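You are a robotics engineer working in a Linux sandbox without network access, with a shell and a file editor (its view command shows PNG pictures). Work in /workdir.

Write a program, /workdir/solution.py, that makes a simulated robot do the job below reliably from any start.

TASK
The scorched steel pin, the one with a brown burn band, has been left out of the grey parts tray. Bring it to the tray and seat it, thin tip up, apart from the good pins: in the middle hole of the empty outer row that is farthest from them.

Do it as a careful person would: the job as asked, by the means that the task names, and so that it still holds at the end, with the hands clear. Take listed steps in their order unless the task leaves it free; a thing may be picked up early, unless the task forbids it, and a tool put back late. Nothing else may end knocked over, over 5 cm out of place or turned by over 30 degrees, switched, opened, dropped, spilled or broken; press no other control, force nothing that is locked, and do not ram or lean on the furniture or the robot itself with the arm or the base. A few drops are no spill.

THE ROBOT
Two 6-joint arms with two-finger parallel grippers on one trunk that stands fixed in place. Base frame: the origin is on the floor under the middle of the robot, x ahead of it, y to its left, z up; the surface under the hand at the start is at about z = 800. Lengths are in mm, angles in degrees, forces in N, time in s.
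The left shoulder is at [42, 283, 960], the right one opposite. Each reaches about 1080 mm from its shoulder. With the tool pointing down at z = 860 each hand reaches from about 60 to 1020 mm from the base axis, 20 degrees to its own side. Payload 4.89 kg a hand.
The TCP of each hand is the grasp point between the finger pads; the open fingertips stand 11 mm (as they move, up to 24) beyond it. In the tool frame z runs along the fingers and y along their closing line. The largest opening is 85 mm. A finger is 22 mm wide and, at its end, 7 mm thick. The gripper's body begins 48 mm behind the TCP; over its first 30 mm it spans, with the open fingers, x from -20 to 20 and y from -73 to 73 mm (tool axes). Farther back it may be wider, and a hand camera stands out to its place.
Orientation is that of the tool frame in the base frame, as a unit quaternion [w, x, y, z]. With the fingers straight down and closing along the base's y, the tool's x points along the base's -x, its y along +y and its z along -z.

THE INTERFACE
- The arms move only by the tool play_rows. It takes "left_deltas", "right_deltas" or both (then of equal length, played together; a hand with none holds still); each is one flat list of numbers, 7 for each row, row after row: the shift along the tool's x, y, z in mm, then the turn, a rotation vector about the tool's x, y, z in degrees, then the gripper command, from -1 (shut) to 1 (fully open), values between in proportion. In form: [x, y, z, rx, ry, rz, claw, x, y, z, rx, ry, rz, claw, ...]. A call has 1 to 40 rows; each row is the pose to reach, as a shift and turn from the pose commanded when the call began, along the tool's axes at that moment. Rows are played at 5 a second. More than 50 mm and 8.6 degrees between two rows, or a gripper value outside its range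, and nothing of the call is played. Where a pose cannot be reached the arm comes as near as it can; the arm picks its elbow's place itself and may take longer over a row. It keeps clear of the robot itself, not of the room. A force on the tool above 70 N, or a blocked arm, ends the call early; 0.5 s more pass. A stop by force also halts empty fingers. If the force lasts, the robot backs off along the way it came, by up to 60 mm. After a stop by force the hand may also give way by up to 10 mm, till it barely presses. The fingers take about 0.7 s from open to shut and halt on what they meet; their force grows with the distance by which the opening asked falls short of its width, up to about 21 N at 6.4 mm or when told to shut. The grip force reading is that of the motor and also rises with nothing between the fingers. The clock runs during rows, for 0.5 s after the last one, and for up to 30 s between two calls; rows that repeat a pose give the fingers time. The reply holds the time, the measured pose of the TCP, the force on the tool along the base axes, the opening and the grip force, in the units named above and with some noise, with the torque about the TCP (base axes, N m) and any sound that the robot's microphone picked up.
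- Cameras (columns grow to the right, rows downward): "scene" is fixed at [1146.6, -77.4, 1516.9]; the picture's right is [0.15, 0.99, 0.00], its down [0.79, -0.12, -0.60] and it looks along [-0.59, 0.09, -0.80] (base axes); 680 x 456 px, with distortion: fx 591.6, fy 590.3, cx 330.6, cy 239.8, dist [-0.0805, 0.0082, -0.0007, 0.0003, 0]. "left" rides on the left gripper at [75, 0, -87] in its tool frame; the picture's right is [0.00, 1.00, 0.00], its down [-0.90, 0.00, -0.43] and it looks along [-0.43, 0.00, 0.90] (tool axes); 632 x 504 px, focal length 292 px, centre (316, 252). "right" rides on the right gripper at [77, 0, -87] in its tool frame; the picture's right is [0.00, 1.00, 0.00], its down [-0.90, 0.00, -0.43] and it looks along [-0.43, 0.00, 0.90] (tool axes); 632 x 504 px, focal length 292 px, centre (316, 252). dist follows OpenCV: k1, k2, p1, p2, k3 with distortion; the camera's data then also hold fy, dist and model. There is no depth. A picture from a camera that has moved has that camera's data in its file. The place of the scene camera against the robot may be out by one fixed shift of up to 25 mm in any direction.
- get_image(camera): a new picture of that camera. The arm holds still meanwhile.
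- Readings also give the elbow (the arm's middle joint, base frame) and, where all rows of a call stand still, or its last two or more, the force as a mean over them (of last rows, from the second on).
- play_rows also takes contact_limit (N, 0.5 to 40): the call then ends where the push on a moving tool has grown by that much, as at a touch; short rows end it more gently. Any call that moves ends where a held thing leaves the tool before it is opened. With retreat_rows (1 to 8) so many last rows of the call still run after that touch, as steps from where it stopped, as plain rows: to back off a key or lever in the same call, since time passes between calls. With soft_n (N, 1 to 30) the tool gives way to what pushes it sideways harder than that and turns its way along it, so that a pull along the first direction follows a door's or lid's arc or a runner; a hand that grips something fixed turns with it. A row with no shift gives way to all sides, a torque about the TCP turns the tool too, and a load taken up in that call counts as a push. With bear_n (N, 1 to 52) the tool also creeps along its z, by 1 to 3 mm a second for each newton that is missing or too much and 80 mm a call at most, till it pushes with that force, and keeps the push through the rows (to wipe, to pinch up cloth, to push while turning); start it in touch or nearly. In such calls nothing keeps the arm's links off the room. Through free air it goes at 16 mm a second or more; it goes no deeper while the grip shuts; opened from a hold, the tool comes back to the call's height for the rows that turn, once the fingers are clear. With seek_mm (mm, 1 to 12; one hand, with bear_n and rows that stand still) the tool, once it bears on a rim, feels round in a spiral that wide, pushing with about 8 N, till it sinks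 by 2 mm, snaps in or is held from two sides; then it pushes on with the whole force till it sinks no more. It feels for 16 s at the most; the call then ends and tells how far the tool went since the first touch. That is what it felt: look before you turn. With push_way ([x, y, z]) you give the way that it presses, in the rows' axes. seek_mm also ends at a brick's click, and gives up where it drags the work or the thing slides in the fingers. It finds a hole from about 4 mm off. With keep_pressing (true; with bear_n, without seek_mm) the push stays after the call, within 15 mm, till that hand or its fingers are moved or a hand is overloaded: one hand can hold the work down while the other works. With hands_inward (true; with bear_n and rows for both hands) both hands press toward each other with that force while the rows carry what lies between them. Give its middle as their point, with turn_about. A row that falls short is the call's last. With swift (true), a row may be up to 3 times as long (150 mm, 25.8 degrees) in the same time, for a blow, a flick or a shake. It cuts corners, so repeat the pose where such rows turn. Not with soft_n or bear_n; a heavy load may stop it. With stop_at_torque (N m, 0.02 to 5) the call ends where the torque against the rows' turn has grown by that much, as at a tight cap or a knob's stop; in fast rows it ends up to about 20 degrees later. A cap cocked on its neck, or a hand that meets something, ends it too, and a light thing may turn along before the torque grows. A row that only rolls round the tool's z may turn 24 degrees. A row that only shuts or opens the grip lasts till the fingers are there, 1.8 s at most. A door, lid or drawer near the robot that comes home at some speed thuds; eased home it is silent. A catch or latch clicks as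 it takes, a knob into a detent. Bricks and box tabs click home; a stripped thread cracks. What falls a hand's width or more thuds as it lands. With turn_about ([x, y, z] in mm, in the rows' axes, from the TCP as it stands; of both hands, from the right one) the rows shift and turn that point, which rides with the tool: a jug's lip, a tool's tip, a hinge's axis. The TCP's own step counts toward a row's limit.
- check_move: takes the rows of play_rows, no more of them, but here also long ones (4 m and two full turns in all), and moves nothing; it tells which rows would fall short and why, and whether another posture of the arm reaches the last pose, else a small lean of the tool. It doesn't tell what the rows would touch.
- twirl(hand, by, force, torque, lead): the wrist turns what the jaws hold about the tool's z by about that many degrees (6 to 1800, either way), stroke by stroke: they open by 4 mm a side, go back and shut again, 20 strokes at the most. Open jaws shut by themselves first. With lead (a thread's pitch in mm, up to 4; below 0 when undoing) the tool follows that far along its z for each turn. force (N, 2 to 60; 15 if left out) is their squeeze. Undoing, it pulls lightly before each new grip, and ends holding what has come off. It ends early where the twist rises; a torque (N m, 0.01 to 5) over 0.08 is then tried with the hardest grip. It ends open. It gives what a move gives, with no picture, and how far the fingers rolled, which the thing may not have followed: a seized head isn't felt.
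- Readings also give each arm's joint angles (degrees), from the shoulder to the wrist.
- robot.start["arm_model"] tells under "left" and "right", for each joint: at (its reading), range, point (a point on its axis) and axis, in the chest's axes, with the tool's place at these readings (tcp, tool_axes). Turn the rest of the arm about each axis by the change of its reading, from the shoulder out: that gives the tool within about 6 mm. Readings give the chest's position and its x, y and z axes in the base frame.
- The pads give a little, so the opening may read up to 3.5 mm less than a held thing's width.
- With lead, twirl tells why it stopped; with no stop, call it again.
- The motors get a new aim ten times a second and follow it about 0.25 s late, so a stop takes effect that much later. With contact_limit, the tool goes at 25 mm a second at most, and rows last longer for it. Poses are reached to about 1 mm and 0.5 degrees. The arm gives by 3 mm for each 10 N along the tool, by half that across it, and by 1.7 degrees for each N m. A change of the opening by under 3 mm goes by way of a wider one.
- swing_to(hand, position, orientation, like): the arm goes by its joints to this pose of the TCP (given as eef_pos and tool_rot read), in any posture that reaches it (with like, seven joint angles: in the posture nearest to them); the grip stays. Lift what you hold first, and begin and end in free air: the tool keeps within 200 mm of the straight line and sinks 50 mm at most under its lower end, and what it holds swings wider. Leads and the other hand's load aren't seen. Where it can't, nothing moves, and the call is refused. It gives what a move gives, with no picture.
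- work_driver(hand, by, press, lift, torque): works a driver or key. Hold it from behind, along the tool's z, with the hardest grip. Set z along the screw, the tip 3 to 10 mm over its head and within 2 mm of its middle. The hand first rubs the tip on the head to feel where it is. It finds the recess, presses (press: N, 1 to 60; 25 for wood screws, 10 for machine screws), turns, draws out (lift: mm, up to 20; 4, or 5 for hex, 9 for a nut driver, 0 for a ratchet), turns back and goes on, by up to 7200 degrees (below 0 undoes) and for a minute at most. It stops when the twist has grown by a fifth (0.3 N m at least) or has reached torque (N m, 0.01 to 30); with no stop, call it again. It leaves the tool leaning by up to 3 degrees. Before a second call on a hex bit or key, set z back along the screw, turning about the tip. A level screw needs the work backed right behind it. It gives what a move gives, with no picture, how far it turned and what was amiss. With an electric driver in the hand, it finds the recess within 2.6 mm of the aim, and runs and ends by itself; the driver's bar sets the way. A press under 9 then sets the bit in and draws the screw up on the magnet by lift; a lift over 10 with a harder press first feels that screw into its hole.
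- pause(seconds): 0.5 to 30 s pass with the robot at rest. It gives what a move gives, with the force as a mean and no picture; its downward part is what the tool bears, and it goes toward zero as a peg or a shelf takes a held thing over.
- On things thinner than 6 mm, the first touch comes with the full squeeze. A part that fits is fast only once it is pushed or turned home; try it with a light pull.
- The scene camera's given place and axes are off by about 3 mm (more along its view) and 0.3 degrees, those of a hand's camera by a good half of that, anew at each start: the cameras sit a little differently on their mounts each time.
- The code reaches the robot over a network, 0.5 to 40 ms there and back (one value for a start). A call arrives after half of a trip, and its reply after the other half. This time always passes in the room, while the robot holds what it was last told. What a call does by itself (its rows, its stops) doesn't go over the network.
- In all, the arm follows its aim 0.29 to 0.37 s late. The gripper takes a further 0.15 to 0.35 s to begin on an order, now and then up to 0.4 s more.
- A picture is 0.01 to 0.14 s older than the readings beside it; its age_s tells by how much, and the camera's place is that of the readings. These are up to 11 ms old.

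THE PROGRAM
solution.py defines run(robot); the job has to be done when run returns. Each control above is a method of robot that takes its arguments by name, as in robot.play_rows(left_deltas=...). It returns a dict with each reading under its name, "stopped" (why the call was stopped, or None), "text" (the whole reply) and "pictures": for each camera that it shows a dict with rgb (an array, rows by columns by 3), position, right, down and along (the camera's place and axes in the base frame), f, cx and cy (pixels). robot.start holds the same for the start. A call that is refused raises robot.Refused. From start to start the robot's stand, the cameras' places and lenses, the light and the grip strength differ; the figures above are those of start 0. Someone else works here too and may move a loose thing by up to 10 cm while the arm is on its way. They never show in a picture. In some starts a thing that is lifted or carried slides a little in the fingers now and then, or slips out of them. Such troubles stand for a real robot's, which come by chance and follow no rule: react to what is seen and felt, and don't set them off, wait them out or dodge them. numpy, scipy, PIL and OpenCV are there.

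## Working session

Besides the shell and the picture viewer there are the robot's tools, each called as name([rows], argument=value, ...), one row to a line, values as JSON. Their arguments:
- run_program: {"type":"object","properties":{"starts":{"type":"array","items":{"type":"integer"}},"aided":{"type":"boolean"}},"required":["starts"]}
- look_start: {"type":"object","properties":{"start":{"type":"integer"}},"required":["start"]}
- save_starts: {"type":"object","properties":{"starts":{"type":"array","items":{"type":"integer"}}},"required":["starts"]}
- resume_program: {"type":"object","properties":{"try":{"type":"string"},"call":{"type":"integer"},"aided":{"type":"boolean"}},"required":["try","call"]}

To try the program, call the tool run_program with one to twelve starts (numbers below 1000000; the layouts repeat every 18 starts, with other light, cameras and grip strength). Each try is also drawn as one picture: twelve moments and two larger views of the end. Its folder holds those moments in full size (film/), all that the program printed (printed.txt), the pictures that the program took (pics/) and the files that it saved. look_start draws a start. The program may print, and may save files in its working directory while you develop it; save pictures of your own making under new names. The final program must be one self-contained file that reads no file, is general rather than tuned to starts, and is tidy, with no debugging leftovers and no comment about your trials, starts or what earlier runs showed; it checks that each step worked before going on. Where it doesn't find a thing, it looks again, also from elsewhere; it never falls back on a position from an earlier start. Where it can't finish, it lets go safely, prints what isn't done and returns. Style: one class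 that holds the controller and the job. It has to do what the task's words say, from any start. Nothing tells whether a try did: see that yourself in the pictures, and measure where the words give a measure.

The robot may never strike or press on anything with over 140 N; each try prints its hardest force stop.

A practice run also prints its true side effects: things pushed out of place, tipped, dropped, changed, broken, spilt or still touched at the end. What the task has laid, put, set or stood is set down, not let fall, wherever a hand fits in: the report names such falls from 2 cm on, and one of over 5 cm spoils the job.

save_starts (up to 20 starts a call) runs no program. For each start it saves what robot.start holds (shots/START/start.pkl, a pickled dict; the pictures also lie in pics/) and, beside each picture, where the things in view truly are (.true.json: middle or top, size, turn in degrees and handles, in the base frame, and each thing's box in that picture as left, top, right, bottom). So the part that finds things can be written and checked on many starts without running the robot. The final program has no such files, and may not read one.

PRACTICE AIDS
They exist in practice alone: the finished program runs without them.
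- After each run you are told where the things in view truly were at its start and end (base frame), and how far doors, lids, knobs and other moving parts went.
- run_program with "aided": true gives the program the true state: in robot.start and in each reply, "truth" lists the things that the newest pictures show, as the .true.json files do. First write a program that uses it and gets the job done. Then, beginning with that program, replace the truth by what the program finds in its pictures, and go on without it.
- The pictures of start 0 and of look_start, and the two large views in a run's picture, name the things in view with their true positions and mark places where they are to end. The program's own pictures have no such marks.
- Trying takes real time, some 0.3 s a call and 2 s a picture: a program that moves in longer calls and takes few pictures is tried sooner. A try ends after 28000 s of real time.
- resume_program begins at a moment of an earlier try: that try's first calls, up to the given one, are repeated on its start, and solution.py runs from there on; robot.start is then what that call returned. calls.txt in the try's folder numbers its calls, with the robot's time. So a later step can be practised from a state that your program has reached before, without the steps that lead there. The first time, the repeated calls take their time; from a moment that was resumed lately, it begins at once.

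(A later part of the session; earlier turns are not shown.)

run_program(starts=[700,701,702,703,704,705,706,707,708,709,710,711])

```text
start 700: the program ran to its end; ended at 58 s after 29 calls; force stops 0; side effects: none; picture: runs/031_start700/film.png
truly, at the start (base frame, mm): scorched pin middle [848.0, 150.0, 806.0], turned -90.0 degrees; tray front row centre hole top [925.0, -126.0, 823.0], turned -89.0 degrees; pin rack middle [815.0, 270.0, 812.0], turned -90.0 degrees
truly, at the end (base frame, mm): scorched pin middle [926.0, -126.0, 855.0], turned 26.0 degrees; tray front row centre hole top [925.0, -126.0, 823.0], turned -89.0 degrees; parts tray middle [1052.0, -119.0, 820.0], turned -89.0 degrees; pin rack middle [815.0, 270.0, 812.0], turned -90.0 degrees; steel pin middle [1115.0, -62.0, 855.0], turned 78.0 degrees; steel pin middle [1115.0, -82.0, 855.0], turned 115.0 degrees; steel pin middle [1115.0, -42.0, 855.0], turned 41.0 degrees; steel pin middle [1116.0, -103.0, 855.0], turned 152.0 degrees; steel pin middle [1114.0, -21.0, 855.0], turned 4.0 degrees; steel pin middle [1116.0, -123.0, 855.0], turned -171.0 degrees; steel pin middle [1117.0, -143.0, 855.0], turned -134.0 degrees; steel pin middle [1147.0, -61.0, 855.0], turned 68.0 degrees; steel pin middle [1147.0, -82.0, 855.0], turned 105.0 degrees; steel pin middle [1147.0, -41.0, 855.0], turned 31.0 degrees; steel pin middle [1148.0, -102.0, 855.0], turned 142.0 degrees; steel pin middle [1146.0, -21.0, 855.0], turned -6.0 degrees
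The scorched pin is seated, tip up, in the middle of the outer row.

start 701: the program ran to its end; ended at 57 s after 28 calls; force stops 0; side effects: none; picture: runs/031_start701/film.png
truly, at the start (base frame, mm): scorched pin middle [848.0, 150.0, 806.0], turned -90.0 degrees; tray front row centre hole top [925.0, -126.0, 823.0], turned -89.0 degrees; pin rack middle [815.0, 270.0, 812.0], turned -90.0 degrees; trigger lock middle [1021.0, -348.0, 1209.0], turned to -0.0 degrees (shut 0.0, open 30.0); wash gun trigger middle [1015.0, -348.0, 1241.0], turned to -0.0 degrees (shut 0.0, open 14.0); sponge middle [470.0, -590.0, 816.0]
truly, at the end (base frame, mm): scorched pin middle [925.0, -126.0, 855.0], turned 28.0 degrees; tray front row centre hole top [925.0, -126.0, 823.0], turned -89.0 degrees; parts tray middle [1052.0, -119.0, 820.0], turned -89.0 degrees; steel pin middle [1115.0, -62.0, 855.0], turned 78.0 degrees; steel pin middle [1115.0, -82.0, 855.0], turned 115.0 degrees; steel pin middle [1115.0, -42.0, 855.0], turned 41.0 degrees; steel pin middle [1116.0, -103.0, 855.0], turned 152.0 degrees; pin rack middle [815.0, 270.0, 812.0], turned -90.0 degrees; steel pin middle [1114.0, -21.0, 855.0], turned 4.0 degrees; steel pin middle [1116.0, -123.0, 855.0], turned -171.0 degrees; steel pin middle [1117.0, -143.0, 855.0], turned -134.0 degrees; sponge middle [470.0, -590.0, 816.0]; steel pin middle [1147.0, -61.0, 855.0], turned 68.0 degrees; steel pin middle [1147.0, -82.0, 855.0], turned 105.0 degrees; steel pin middle [1147.0, -41.0, 855.0], turned 31.0 degrees; steel pin middle [1148.0, -102.0, 855.0], turned 142.0 degrees
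truly, parts that move: trigger lock turns from 0 (shut) to 30 (open) degrees: -0 at the start, -0 to -0 on the way, -0 at the end; wash gun trigger turns from 0 (shut) to 14 (open) degrees: -0 at the start, -0 to -0 on the way, -0 at the end
The scorched pin is seated, tip up, in the middle of the outer row.

start 702: the program ran to its end; ended at 116 s after 63 calls; force stops 0; side effects: none; picture: runs/031_start702/film.png
truly, at the start (base frame, mm): scorched pin middle [798.0, 150.0, 806.0], turned -90.0 degrees; tray front row centre hole top [875.0, -126.0, 823.0], turned -89.0 degrees; pin rack middle [765.0, 270.0, 812.0], turned -90.0 degrees; sponge middle [420.0, -590.0, 816.0]
truly, at the end (base frame, mm): scorched pin middle [875.0, -125.0, 855.0], turned -120.0 degrees; tray front row centre hole top [875.0, -126.0, 823.0], turned -89.0 degrees; parts tray middle [1002.0, -119.0, 820.0], turned -89.0 degrees; steel pin middle [1065.0, -62.0, 855.0], turned 78.0 degrees; steel pin middle [1065.0, -82.0, 855.0], turned 115.0 degrees; steel pin middle [1065.0, -42.0, 855.0], turned 41.0 degrees; steel pin middle [1066.0, -103.0, 855.0], turned 152.0 degrees; steel pin middle [1064.0, -21.0, 855.0], turned 4.0 degrees; steel pin middle [1066.0, -123.0, 855.0], turned -171.0 degrees; steel pin middle [1067.0, -143.0, 855.0], turned -134.0 degrees; steel pin middle [1097.0, -61.0, 855.0], turned 68.0 degrees; steel pin middle [1097.0, -82.0, 855.0], turned 105.0 degrees; steel pin middle [1097.0, -41.0, 855.0], turned 31.0 degrees; steel pin middle [1098.0, -102.0, 855.0], turned 142.0 degrees; steel pin middle [1096.0, -21.0, 855.0], turned -6.0 degrees; steel pin middle [1098.0, -122.0, 855.0], turned 179.0 degrees
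Setback: the pin slipped out of the fingers
Setback: the pin slipped out of the fingers
The scorched pin is seated, tip up, in the middle of the outer row.

start 703: the program ran to its end; ended at 55 s after 25 calls; force stops 0; side effects: none; picture: runs/031_start703/film.png
truly, at the start (base frame, mm): scorched pin middle [848.0, 100.0, 806.0], turned -90.0 degrees; tray front row centre hole top [925.0, -176.0, 823.0], turned -89.0 degrees; pin rack middle [815.0, 220.0, 812.0], turned -90.0 degrees; sponge middle [470.0, -640.0, 816.0]
truly, at the end (base frame, mm): scorched pin middle [925.0, -176.0, 855.0], turned 26.0 degrees; tray front row centre hole top [925.0, -176.0, 823.0], turned -89.0 degrees; parts tray middle [1052.0, -169.0, 820.0], turned -89.0 degrees; pin rack middle [815.0, 220.0, 812.0], turned -90.0 degrees; steel pin middle [1115.0, -112.0, 855.0], turned 78.0 degrees; steel pin middle [1115.0, -132.0, 855.0], turned 115.0 degrees; steel pin middle [1115.0, -92.0, 855.0], turned 41.0 degrees; steel pin middle [1116.0, -153.0, 855.0], turned 152.0 degrees; steel pin middle [1114.0, -71.0, 855.0], turned 4.0 degrees; sponge middle [470.0, -640.0, 816.0]; steel pin middle [1116.0, -173.0, 855.0], turned -171.0 degrees; steel pin middle [1116.0, -193.0, 855.0], turned -134.0 degrees; steel pin middle [1147.0, -111.0, 855.0], turned 68.0 degrees; steel pin middle [1147.0, -132.0, 855.0], turned 105.0 degrees; steel pin middle [1148.0, -152.0, 855.0], turned 142.0 degrees; steel pin middle [1148.0, -172.0, 855.0], turned 179.0 degrees
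truly, parts that move: trigger lock turns from 0 (shut) to 30 (open) degrees: -0 at the start, -0 to -0 on the way, -0 at the end; wash gun trigger turns from 0 (shut) to 14 (open) degrees: -0 at the start, -0 to -0 on the way, -0 at the end
The scorched pin is seated, tip up, in the middle of the outer row.

start 704: the program ran to its end; ended at 57 s after 28 calls; force stops 0; side effects: none; picture: runs/031_start704/film.png
truly, at the start (base frame, mm): scorched pin middle [847.0, 150.0, 806.0], turned -90.0 degrees; tray front row centre hole top [925.0, -126.0, 823.0], turned -89.0 degrees; pin rack middle [815.0, 270.0, 812.0], turned -90.0 degrees
truly, at the end (base frame, mm): scorched pin middle [925.0, -126.0, 855.0], turned 25.0 degrees; tray front row centre hole top [925.0, -126.0, 823.0], turned -89.0 degrees; parts tray middle [1053.0, -119.0, 820.0], turned -89.0 degrees; steel pin middle [1115.0, -62.0, 855.0], turned 78.0 degrees; steel pin middle [1115.0, -82.0, 855.0], turned 115.0 degrees; steel pin middle [1115.0, -41.0, 855.0], turned 41.0 degrees; pin rack middle [815.0, 270.0, 812.0], turned -90.0 degrees; steel pin middle [1116.0, -102.0, 855.0], turned 152.0 degrees; steel pin middle [1114.0, -21.0, 855.0], turned 4.0 degrees; steel pin middle [1116.0, -123.0, 855.0], turned -171.0 degrees; steel pin middle [1117.0, -143.0, 855.0], turned -134.0 degrees; steel pin middle [1147.0, -61.0, 855.0], turned 68.0 degrees; steel pin middle [1147.0, -81.0, 855.0], turned 105.0 degrees; steel pin middle [1148.0, -102.0, 855.0], turned 142.0 degrees; sponge middle [470.0, -590.0, 816.0]; steel pin middle [1148.0, -122.0, 855.0], turned 179.0 degrees
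The scorched pin is seated, tip up, in the middle of the outer row.

start 705: the program ran to its end; ended at 79 s after 40 calls; force stops 0; side effects: none; picture: runs/031_start705/film.png
truly, at the start (base frame, mm): scorched pin middle [798.0, 150.0, 806.0], turned -90.0 degrees; tray front row centre hole top [875.0, -126.0, 823.0], turned -89.0 degrees; pin rack middle [765.0, 270.0, 812.0], turned -90.0 degrees; trigger lock middle [971.0, -348.0, 1209.0], turned to -0.0 degrees (shut 0.0, open 30.0); wash gun trigger middle [965.0, -348.0, 1241.0], turned to -0.0 degrees (shut 0.0, open 14.0); wash gun middle [974.0, -349.0, 1263.0], turned -91.0 degrees
truly, at the end (base frame, mm): scorched pin middle [875.0, -126.0, 855.0], turned 10.0 degrees; tray front row centre hole top [875.0, -126.0, 823.0], turned -89.0 degrees; parts tray middle [1002.0, -119.0, 820.0], turned -89.0 degrees; steel pin middle [1065.0, -62.0, 855.0], turned 78.0 degrees; steel pin middle [1065.0, -82.0, 855.0], turned 115.0 degrees; steel pin middle [1065.0, -42.0, 855.0], turned 41.0 degrees; steel pin middle [1066.0, -103.0, 855.0], turned 152.0 degrees; steel pin middle [1064.0, -21.0, 855.0], turned 4.0 degrees; steel pin middle [1066.0, -123.0, 855.0], turned -171.0 degrees; steel pin middle [1067.0, -143.0, 855.0], turned -134.0 degrees; steel pin middle [1097.0, -61.0, 855.0], turned 68.0 degrees; steel pin middle [1097.0, -82.0, 855.0], turned 105.0 degrees; steel pin middle [1097.0, -41.0, 855.0], turned 31.0 degrees; steel pin middle [1098.0, -102.0, 855.0], turned 142.0 degrees; steel pin middle [1096.0, -21.0, 855.0], turned -6.0 degrees; steel pin middle [1098.0, -122.0, 855.0], turned 179.0 degrees
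truly, parts that move: trigger lock turns from 0 (shut) to 30 (open) degrees: -0 at the start, -0 to -0 on the way, -0 at the end; wash gun trigger turns from 0 (shut) to 14 (open) degrees: -0 at the start, -0 to -0 on the way, -0 at the end
Setback: the pin doesn't show between the fingers
The scorched pin is seated, tip up, in the middle of the outer row.

start 706: the program ran to its end; ended at 65 s after 35 calls; force stops 0; side effects: none; picture: runs/031_start706/film.png
truly, at the start (base frame, mm): scorched pin middle [848.0, 100.0, 806.0], turned -90.0 degrees; tray front row centre hole top [925.0, -176.0, 823.0], turned -89.0 degrees; sponge middle [470.0, -640.0, 816.0]; pin rack middle [815.0, 220.0, 812.0], turned -90.0 degrees
truly, at the end (base frame, mm): scorched pin middle [926.0, -177.0, 855.0], turned -151.0 degrees; tray front row centre hole top [925.0, -176.0, 823.0], turned -89.0 degrees; parts tray middle [1052.0, -169.0, 820.0], turned -89.0 degrees; sponge middle [470.0, -640.0, 816.0]; pin rack middle [815.0, 220.0, 812.0], turned -90.0 degrees; steel pin middle [1115.0, -112.0, 855.0], turned 78.0 degrees; steel pin middle [1115.0, -132.0, 855.0], turned 115.0 degrees; steel pin middle [1115.0, -92.0, 855.0], turned 41.0 degrees; steel pin middle [1116.0, -153.0, 855.0], turned 152.0 degrees; steel pin middle [1114.0, -71.0, 855.0], turned 4.0 degrees; steel pin middle [1116.0, -173.0, 855.0], turned -171.0 degrees; steel pin middle [1116.0, -193.0, 855.0], turned -134.0 degrees; steel pin middle [1147.0, -111.0, 855.0], turned 68.0 degrees; steel pin middle [1147.0, -132.0, 855.0], turned 105.0 degrees; steel pin middle [1148.0, -152.0, 855.0], turned 142.0 degrees; steel pin middle [1148.0, -172.0, 855.0],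 turned 179.0 degrees
The scorched pin is seated, tip up, in the middle of the outer row.

start 707: the program ran to its end; ended at 88 s after 45 calls; force stops 0; side effects: none; picture: runs/031_start707/film.png
truly, at the start (base frame, mm): scorched pin middle [848.0, 150.0, 806.0], turned -90.0 degrees; tray front row centre hole top [925.0, -126.0, 823.0], turned -89.0 degrees; pin rack middle [815.0, 270.0, 812.0], turned -90.0 degrees; sponge middle [470.0, -590.0, 816.0]
truly, at the end (base frame, mm): scorched pin middle [926.0, -126.0, 855.0], turned 63.0 degrees; tray front row centre hole top [925.0, -126.0, 823.0], turned -89.0 degrees; parts tray middle [1052.0, -119.0, 820.0], turned -89.0 degrees; steel pin middle [1115.0, -62.0, 855.0], turned 78.0 degrees; steel pin middle [1115.0, -82.0, 855.0], turned 115.0 degrees; steel pin middle [1115.0, -42.0, 855.0], turned 41.0 degrees; pin rack middle [815.0, 270.0, 812.0], turned -90.0 degrees; steel pin middle [1116.0, -103.0, 855.0], turned 152.0 degrees; steel pin middle [1114.0, -21.0, 855.0], turned 4.0 degrees; steel pin middle [1116.0, -123.0, 855.0], turned -171.0 degrees; steel pin middle [1117.0, -143.0, 855.0], turned -134.0 degrees; sponge middle [470.0, -590.0, 816.0]; steel pin middle [1147.0, -61.0, 855.0], turned 68.0 degrees; steel pin middle [1147.0, -82.0, 855.0], turned 105.0 degrees; steel pin middle [1147.0, -41.0, 855.0], turned 31.0 degrees; steel pin middle [1148.0, -102.0, 855.0], turned 142.0 degrees
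Setback: the pin slipped out of the fingers
The scorched pin is seated, tip up, in the middle of the outer row.

start 708: the program ran to its end; ended at 122 s after 62 calls; force stops 0; side effects: none; picture: runs/031_start708/film.png
truly, at the start (base frame, mm): scorched pin middle [798.0, 150.0, 806.0], turned -90.0 degrees; tray front row centre hole top [875.0, -126.0, 823.0], turned -89.0 degrees; pin rack middle [765.0, 270.0, 812.0], turned -90.0 degrees
truly, at the end (base frame, mm): scorched pin middle [875.0, -126.0, 855.0], turned 28.0 degrees; tray front row centre hole top [875.0, -126.0, 823.0], turned -89.0 degrees; parts tray middle [1002.0, -119.0, 820.0], turned -89.0 degrees; steel pin middle [1065.0, -62.0, 855.0], turned 78.0 degrees; steel pin middle [1065.0, -82.0, 855.0], turned 115.0 degrees; steel pin middle [1065.0, -42.0, 855.0], turned 41.0 degrees; steel pin middle [1066.0, -103.0, 855.0], turned 152.0 degrees; steel pin middle [1064.0, -21.0, 855.0], turned 4.0 degrees; steel pin middle [1066.0, -123.0, 855.0], turned -171.0 degrees; steel pin middle [1067.0, -143.0, 855.0], turned -134.0 degrees; steel pin middle [1097.0, -61.0, 855.0], turned 68.0 degrees; steel pin middle [1097.0, -82.0, 855.0], turned 105.0 degrees; steel pin middle [1098.0, -102.0, 855.0], turned 142.0 degrees; steel pin middle [1098.0, -122.0, 855.0], turned 179.0 degrees; steel pin middle [1098.0, -143.0, 855.0], turned -144.0 degrees; pin rack middle [765.0, 270.0, 812.0], turned -90.0 degrees
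Setback: the pin slipped out of the fingers
Setback: the pin slipped out of the fingers
The scorched pin is seated, tip up, in the middle of the outer row.

start 709: the program ran to its end; ended at 75 s after 36 calls; force stops 0; side effects: none; picture: runs/031_start709/film.png
truly, at the start (base frame, mm): scorched pin middle [848.0, 100.0, 806.0], turned -90.0 degrees; tray front row centre hole top [925.0, -176.0, 823.0], turned -89.0 degrees; pin rack middle [815.0, 220.0, 812.0], turned -90.0 degrees
truly, at the end (base frame, mm): scorched pin middle [926.0, -177.0, 855.0], turned -8.0 degrees; tray front row centre hole top [925.0, -176.0, 823.0], turned -89.0 degrees; parts tray middle [1052.0, -169.0, 820.0], turned -89.0 degrees; steel pin middle [1115.0, -112.0, 855.0], turned 78.0 degrees; steel pin middle [1115.0, -132.0, 855.0], turned 115.0 degrees; pin rack middle [815.0, 220.0, 812.0], turned -90.0 degrees; steel pin middle [1115.0, -92.0, 855.0], turned 41.0 degrees; steel pin middle [1116.0, -153.0, 855.0], turned 152.0 degrees; steel pin middle [1114.0, -71.0, 855.0], turned 4.0 degrees; steel pin middle [1116.0, -173.0, 855.0], turned -171.0 degrees; steel pin middle [1116.0, -193.0, 855.0], turned -134.0 degrees; steel pin middle [1147.0, -111.0, 855.0], turned 68.0 degrees; steel pin middle [1147.0, -132.0, 855.0], turned 105.0 degrees; steel pin middle [1147.0, -91.0, 855.0], turned 31.0 degrees; steel pin middle [1148.0, -152.0, 855.0], turned 142.0 degrees; steel pin middle [1146.0, -71.0, 855.0], turned -6.0 degrees
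Setback: the pin is no longer where it was seen
The scorched pin is seated, tip up, in the middle of the outer row.

start 710: the program ran to its end; ended at 56 s after 27 calls; force stops 0; side effects: none; picture: runs/031_start710/film.png
truly, at the start (base frame, mm): scorched pin middle [848.0, 150.0, 806.0], turned -90.0 degrees; tray front row centre hole top [925.0, -126.0, 823.0], turned -89.0 degrees; pin rack middle [815.0, 270.0, 812.0], turned -90.0 degrees; sponge middle [470.0, -590.0, 816.0]; wash gun middle [1024.0, -349.0, 1263.0], turned -91.0 degrees
truly, at the end (base frame, mm): scorched pin middle [926.0, -126.0, 855.0], turned 25.0 degrees; tray front row centre hole top [925.0, -126.0, 823.0], turned -89.0 degrees; parts tray middle [1052.0, -119.0, 820.0], turned -89.0 degrees; pin rack middle [815.0, 270.0, 812.0], turned -90.0 degrees; steel pin middle [1115.0, -62.0, 855.0], turned 78.0 degrees; steel pin middle [1115.0, -82.0, 855.0], turned 115.0 degrees; steel pin middle [1115.0, -42.0, 855.0], turned 41.0 degrees; steel pin middle [1116.0, -103.0, 855.0], turned 152.0 degrees; steel pin middle [1114.0, -21.0, 855.0], turned 4.0 degrees; steel pin middle [1116.0, -123.0, 855.0], turned -171.0 degrees; steel pin middle [1117.0, -143.0, 855.0], turned -134.0 degrees; sponge middle [470.0, -590.0, 816.0]; steel pin middle [1147.0, -61.0, 855.0], turned 68.0 degrees; steel pin middle [1147.0, -82.0, 855.0], turned 105.0 degrees; steel pin middle [1147.0, -41.0, 855.0], turned 31.0 degrees; steel pin middle [1148.0, -102.0, 855.0], turned 142.0 degrees
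The scorched pin is seated, tip up, in the middle of the outer row.

start 711: the program ran to its end; ended at 59 s after 28 calls; force stops 0; side effects: none; picture: runs/031_start711/film.png
truly, at the start (base frame, mm): scorched pin middle [798.0, 150.0, 806.0], turned -90.0 degrees; tray front row centre hole top [875.0, -126.0, 823.0], turned -89.0 degrees; pin rack middle [765.0, 270.0, 812.0], turned -90.0 degrees; sponge middle [420.0, -590.0, 816.0]
truly, at the end (base frame, mm): scorched pin middle [875.0, -126.0, 855.0], turned 25.0 degrees; tray front row centre hole top [875.0, -126.0, 823.0], turned -89.0 degrees; parts tray middle [1002.0, -119.0, 820.0], turned -89.0 degrees; steel pin middle [1065.0, -62.0, 855.0], turned 78.0 degrees; steel pin middle [1065.0, -82.0, 855.0], turned 115.0 degrees; steel pin middle [1065.0, -42.0, 855.0], turned 41.0 degrees; steel pin middle [1066.0, -103.0, 855.0], turned 152.0 degrees; steel pin middle [1064.0, -21.0, 855.0], turned 4.0 degrees; steel pin middle [1066.0, -123.0, 855.0], turned -171.0 degrees; steel pin middle [1067.0, -143.0, 855.0], turned -134.0 degrees; steel pin middle [1097.0, -61.0, 855.0], turned 68.0 degrees; steel pin middle [1097.0, -82.0, 855.0], turned 105.0 degrees; steel pin middle [1097.0, -41.0, 855.0], turned 31.0 degrees; steel pin middle [1098.0, -102.0, 855.0], turned 142.0 degrees; steel pin middle [1096.0, -21.0, 855.0], turned -6.0 degrees; steel pin middle [1098.0, -122.0, 855.0], turned 179.0 degrees
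The scorched pin is seated, tip up, in the middle of the outer row.
```

```bash
cd /workdir && md5sum solution.py && wc -l solution.py && ls runs | tail -15 && python -c "import ast;ast.parse(open('solution.py').read());print('ok')" && grep -n "open(\|truth\|imwrite\|pickle" solution.py; for d in runs/031_*; do echo "== $d"; tail -4 $d/printed.txt; done
```

```text
8a516aa906e54df99f84b3a246aa07d6  solution.py
1187 solution.py
028_start611
029_start611
030_start611
031_start700
031_start701
031_start702
031_start703
031_start704
031_start705
031_start706
031_start707
031_start708
031_start709
031_start710
031_start711
ok
== runs/031_start700
The scorched pin is seated, tip up, in the middle of the outer row.
== runs/031_start701
The scorched pin is seated, tip up, in the middle of the outer row.
== runs/031_start702
Setback: the pin slipped out of the fingers
Setback: the pin slipped out of the fingers
The scorched pin is seated, tip up, in the middle of the outer row.
== runs/031_start703
The scorched pin is seated, tip up, in the middle of the outer row.
== runs/031_start704
The scorched pin is seated, tip up, in the middle of the outer row.
== runs/031_start705
Setback: the pin doesn't show between the fingers
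The scorched pin is seated, tip up, in the middle of the outer row.
== runs/031_start706
The scorched pin is seated, tip up, in the middle of the outer row.
== runs/031_start707
Setback: the pin slipped out of the fingers
The scorched pin is seated, tip up, in the middle of the outer row.
== runs/031_start708
Setback: the pin slipped out of the fingers
Setback: the pin slipped out of the fingers
The scorched pin is seated, tip up, in the middle of the outer row.
== runs/031_start709
Setback: the pin is no longer where it was seen
The scorched pin is seated, tip up, in the middle of the outer row.
== runs/031_start710
The scorched pin is seated, tip up, in the middle of the outer row.
== runs/031_start711
The scorched pin is seated, tip up, in the middle of the outer row.
```

View /workdir/runs/031_start702/film.png

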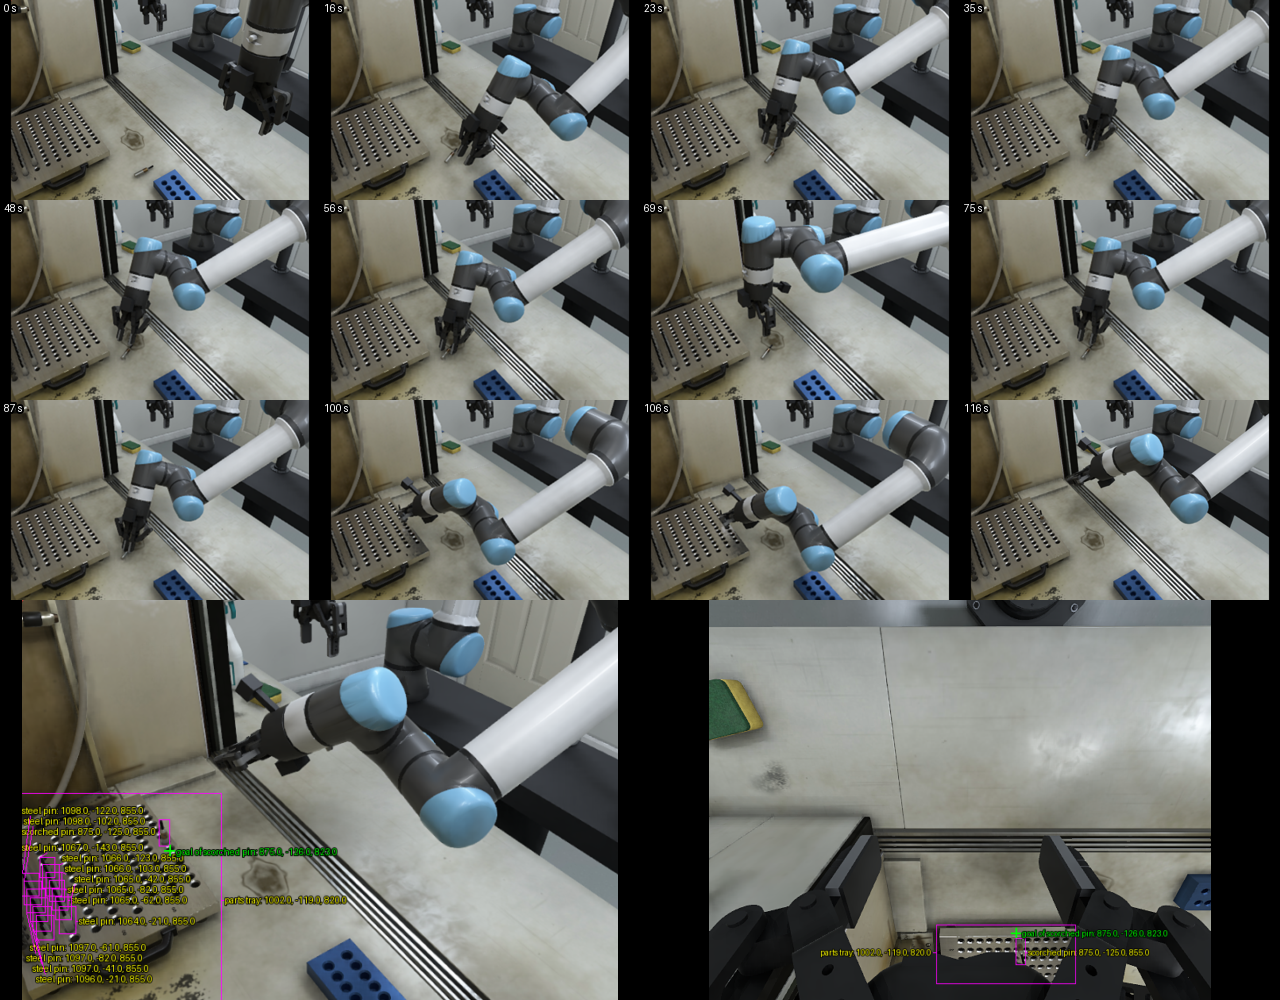

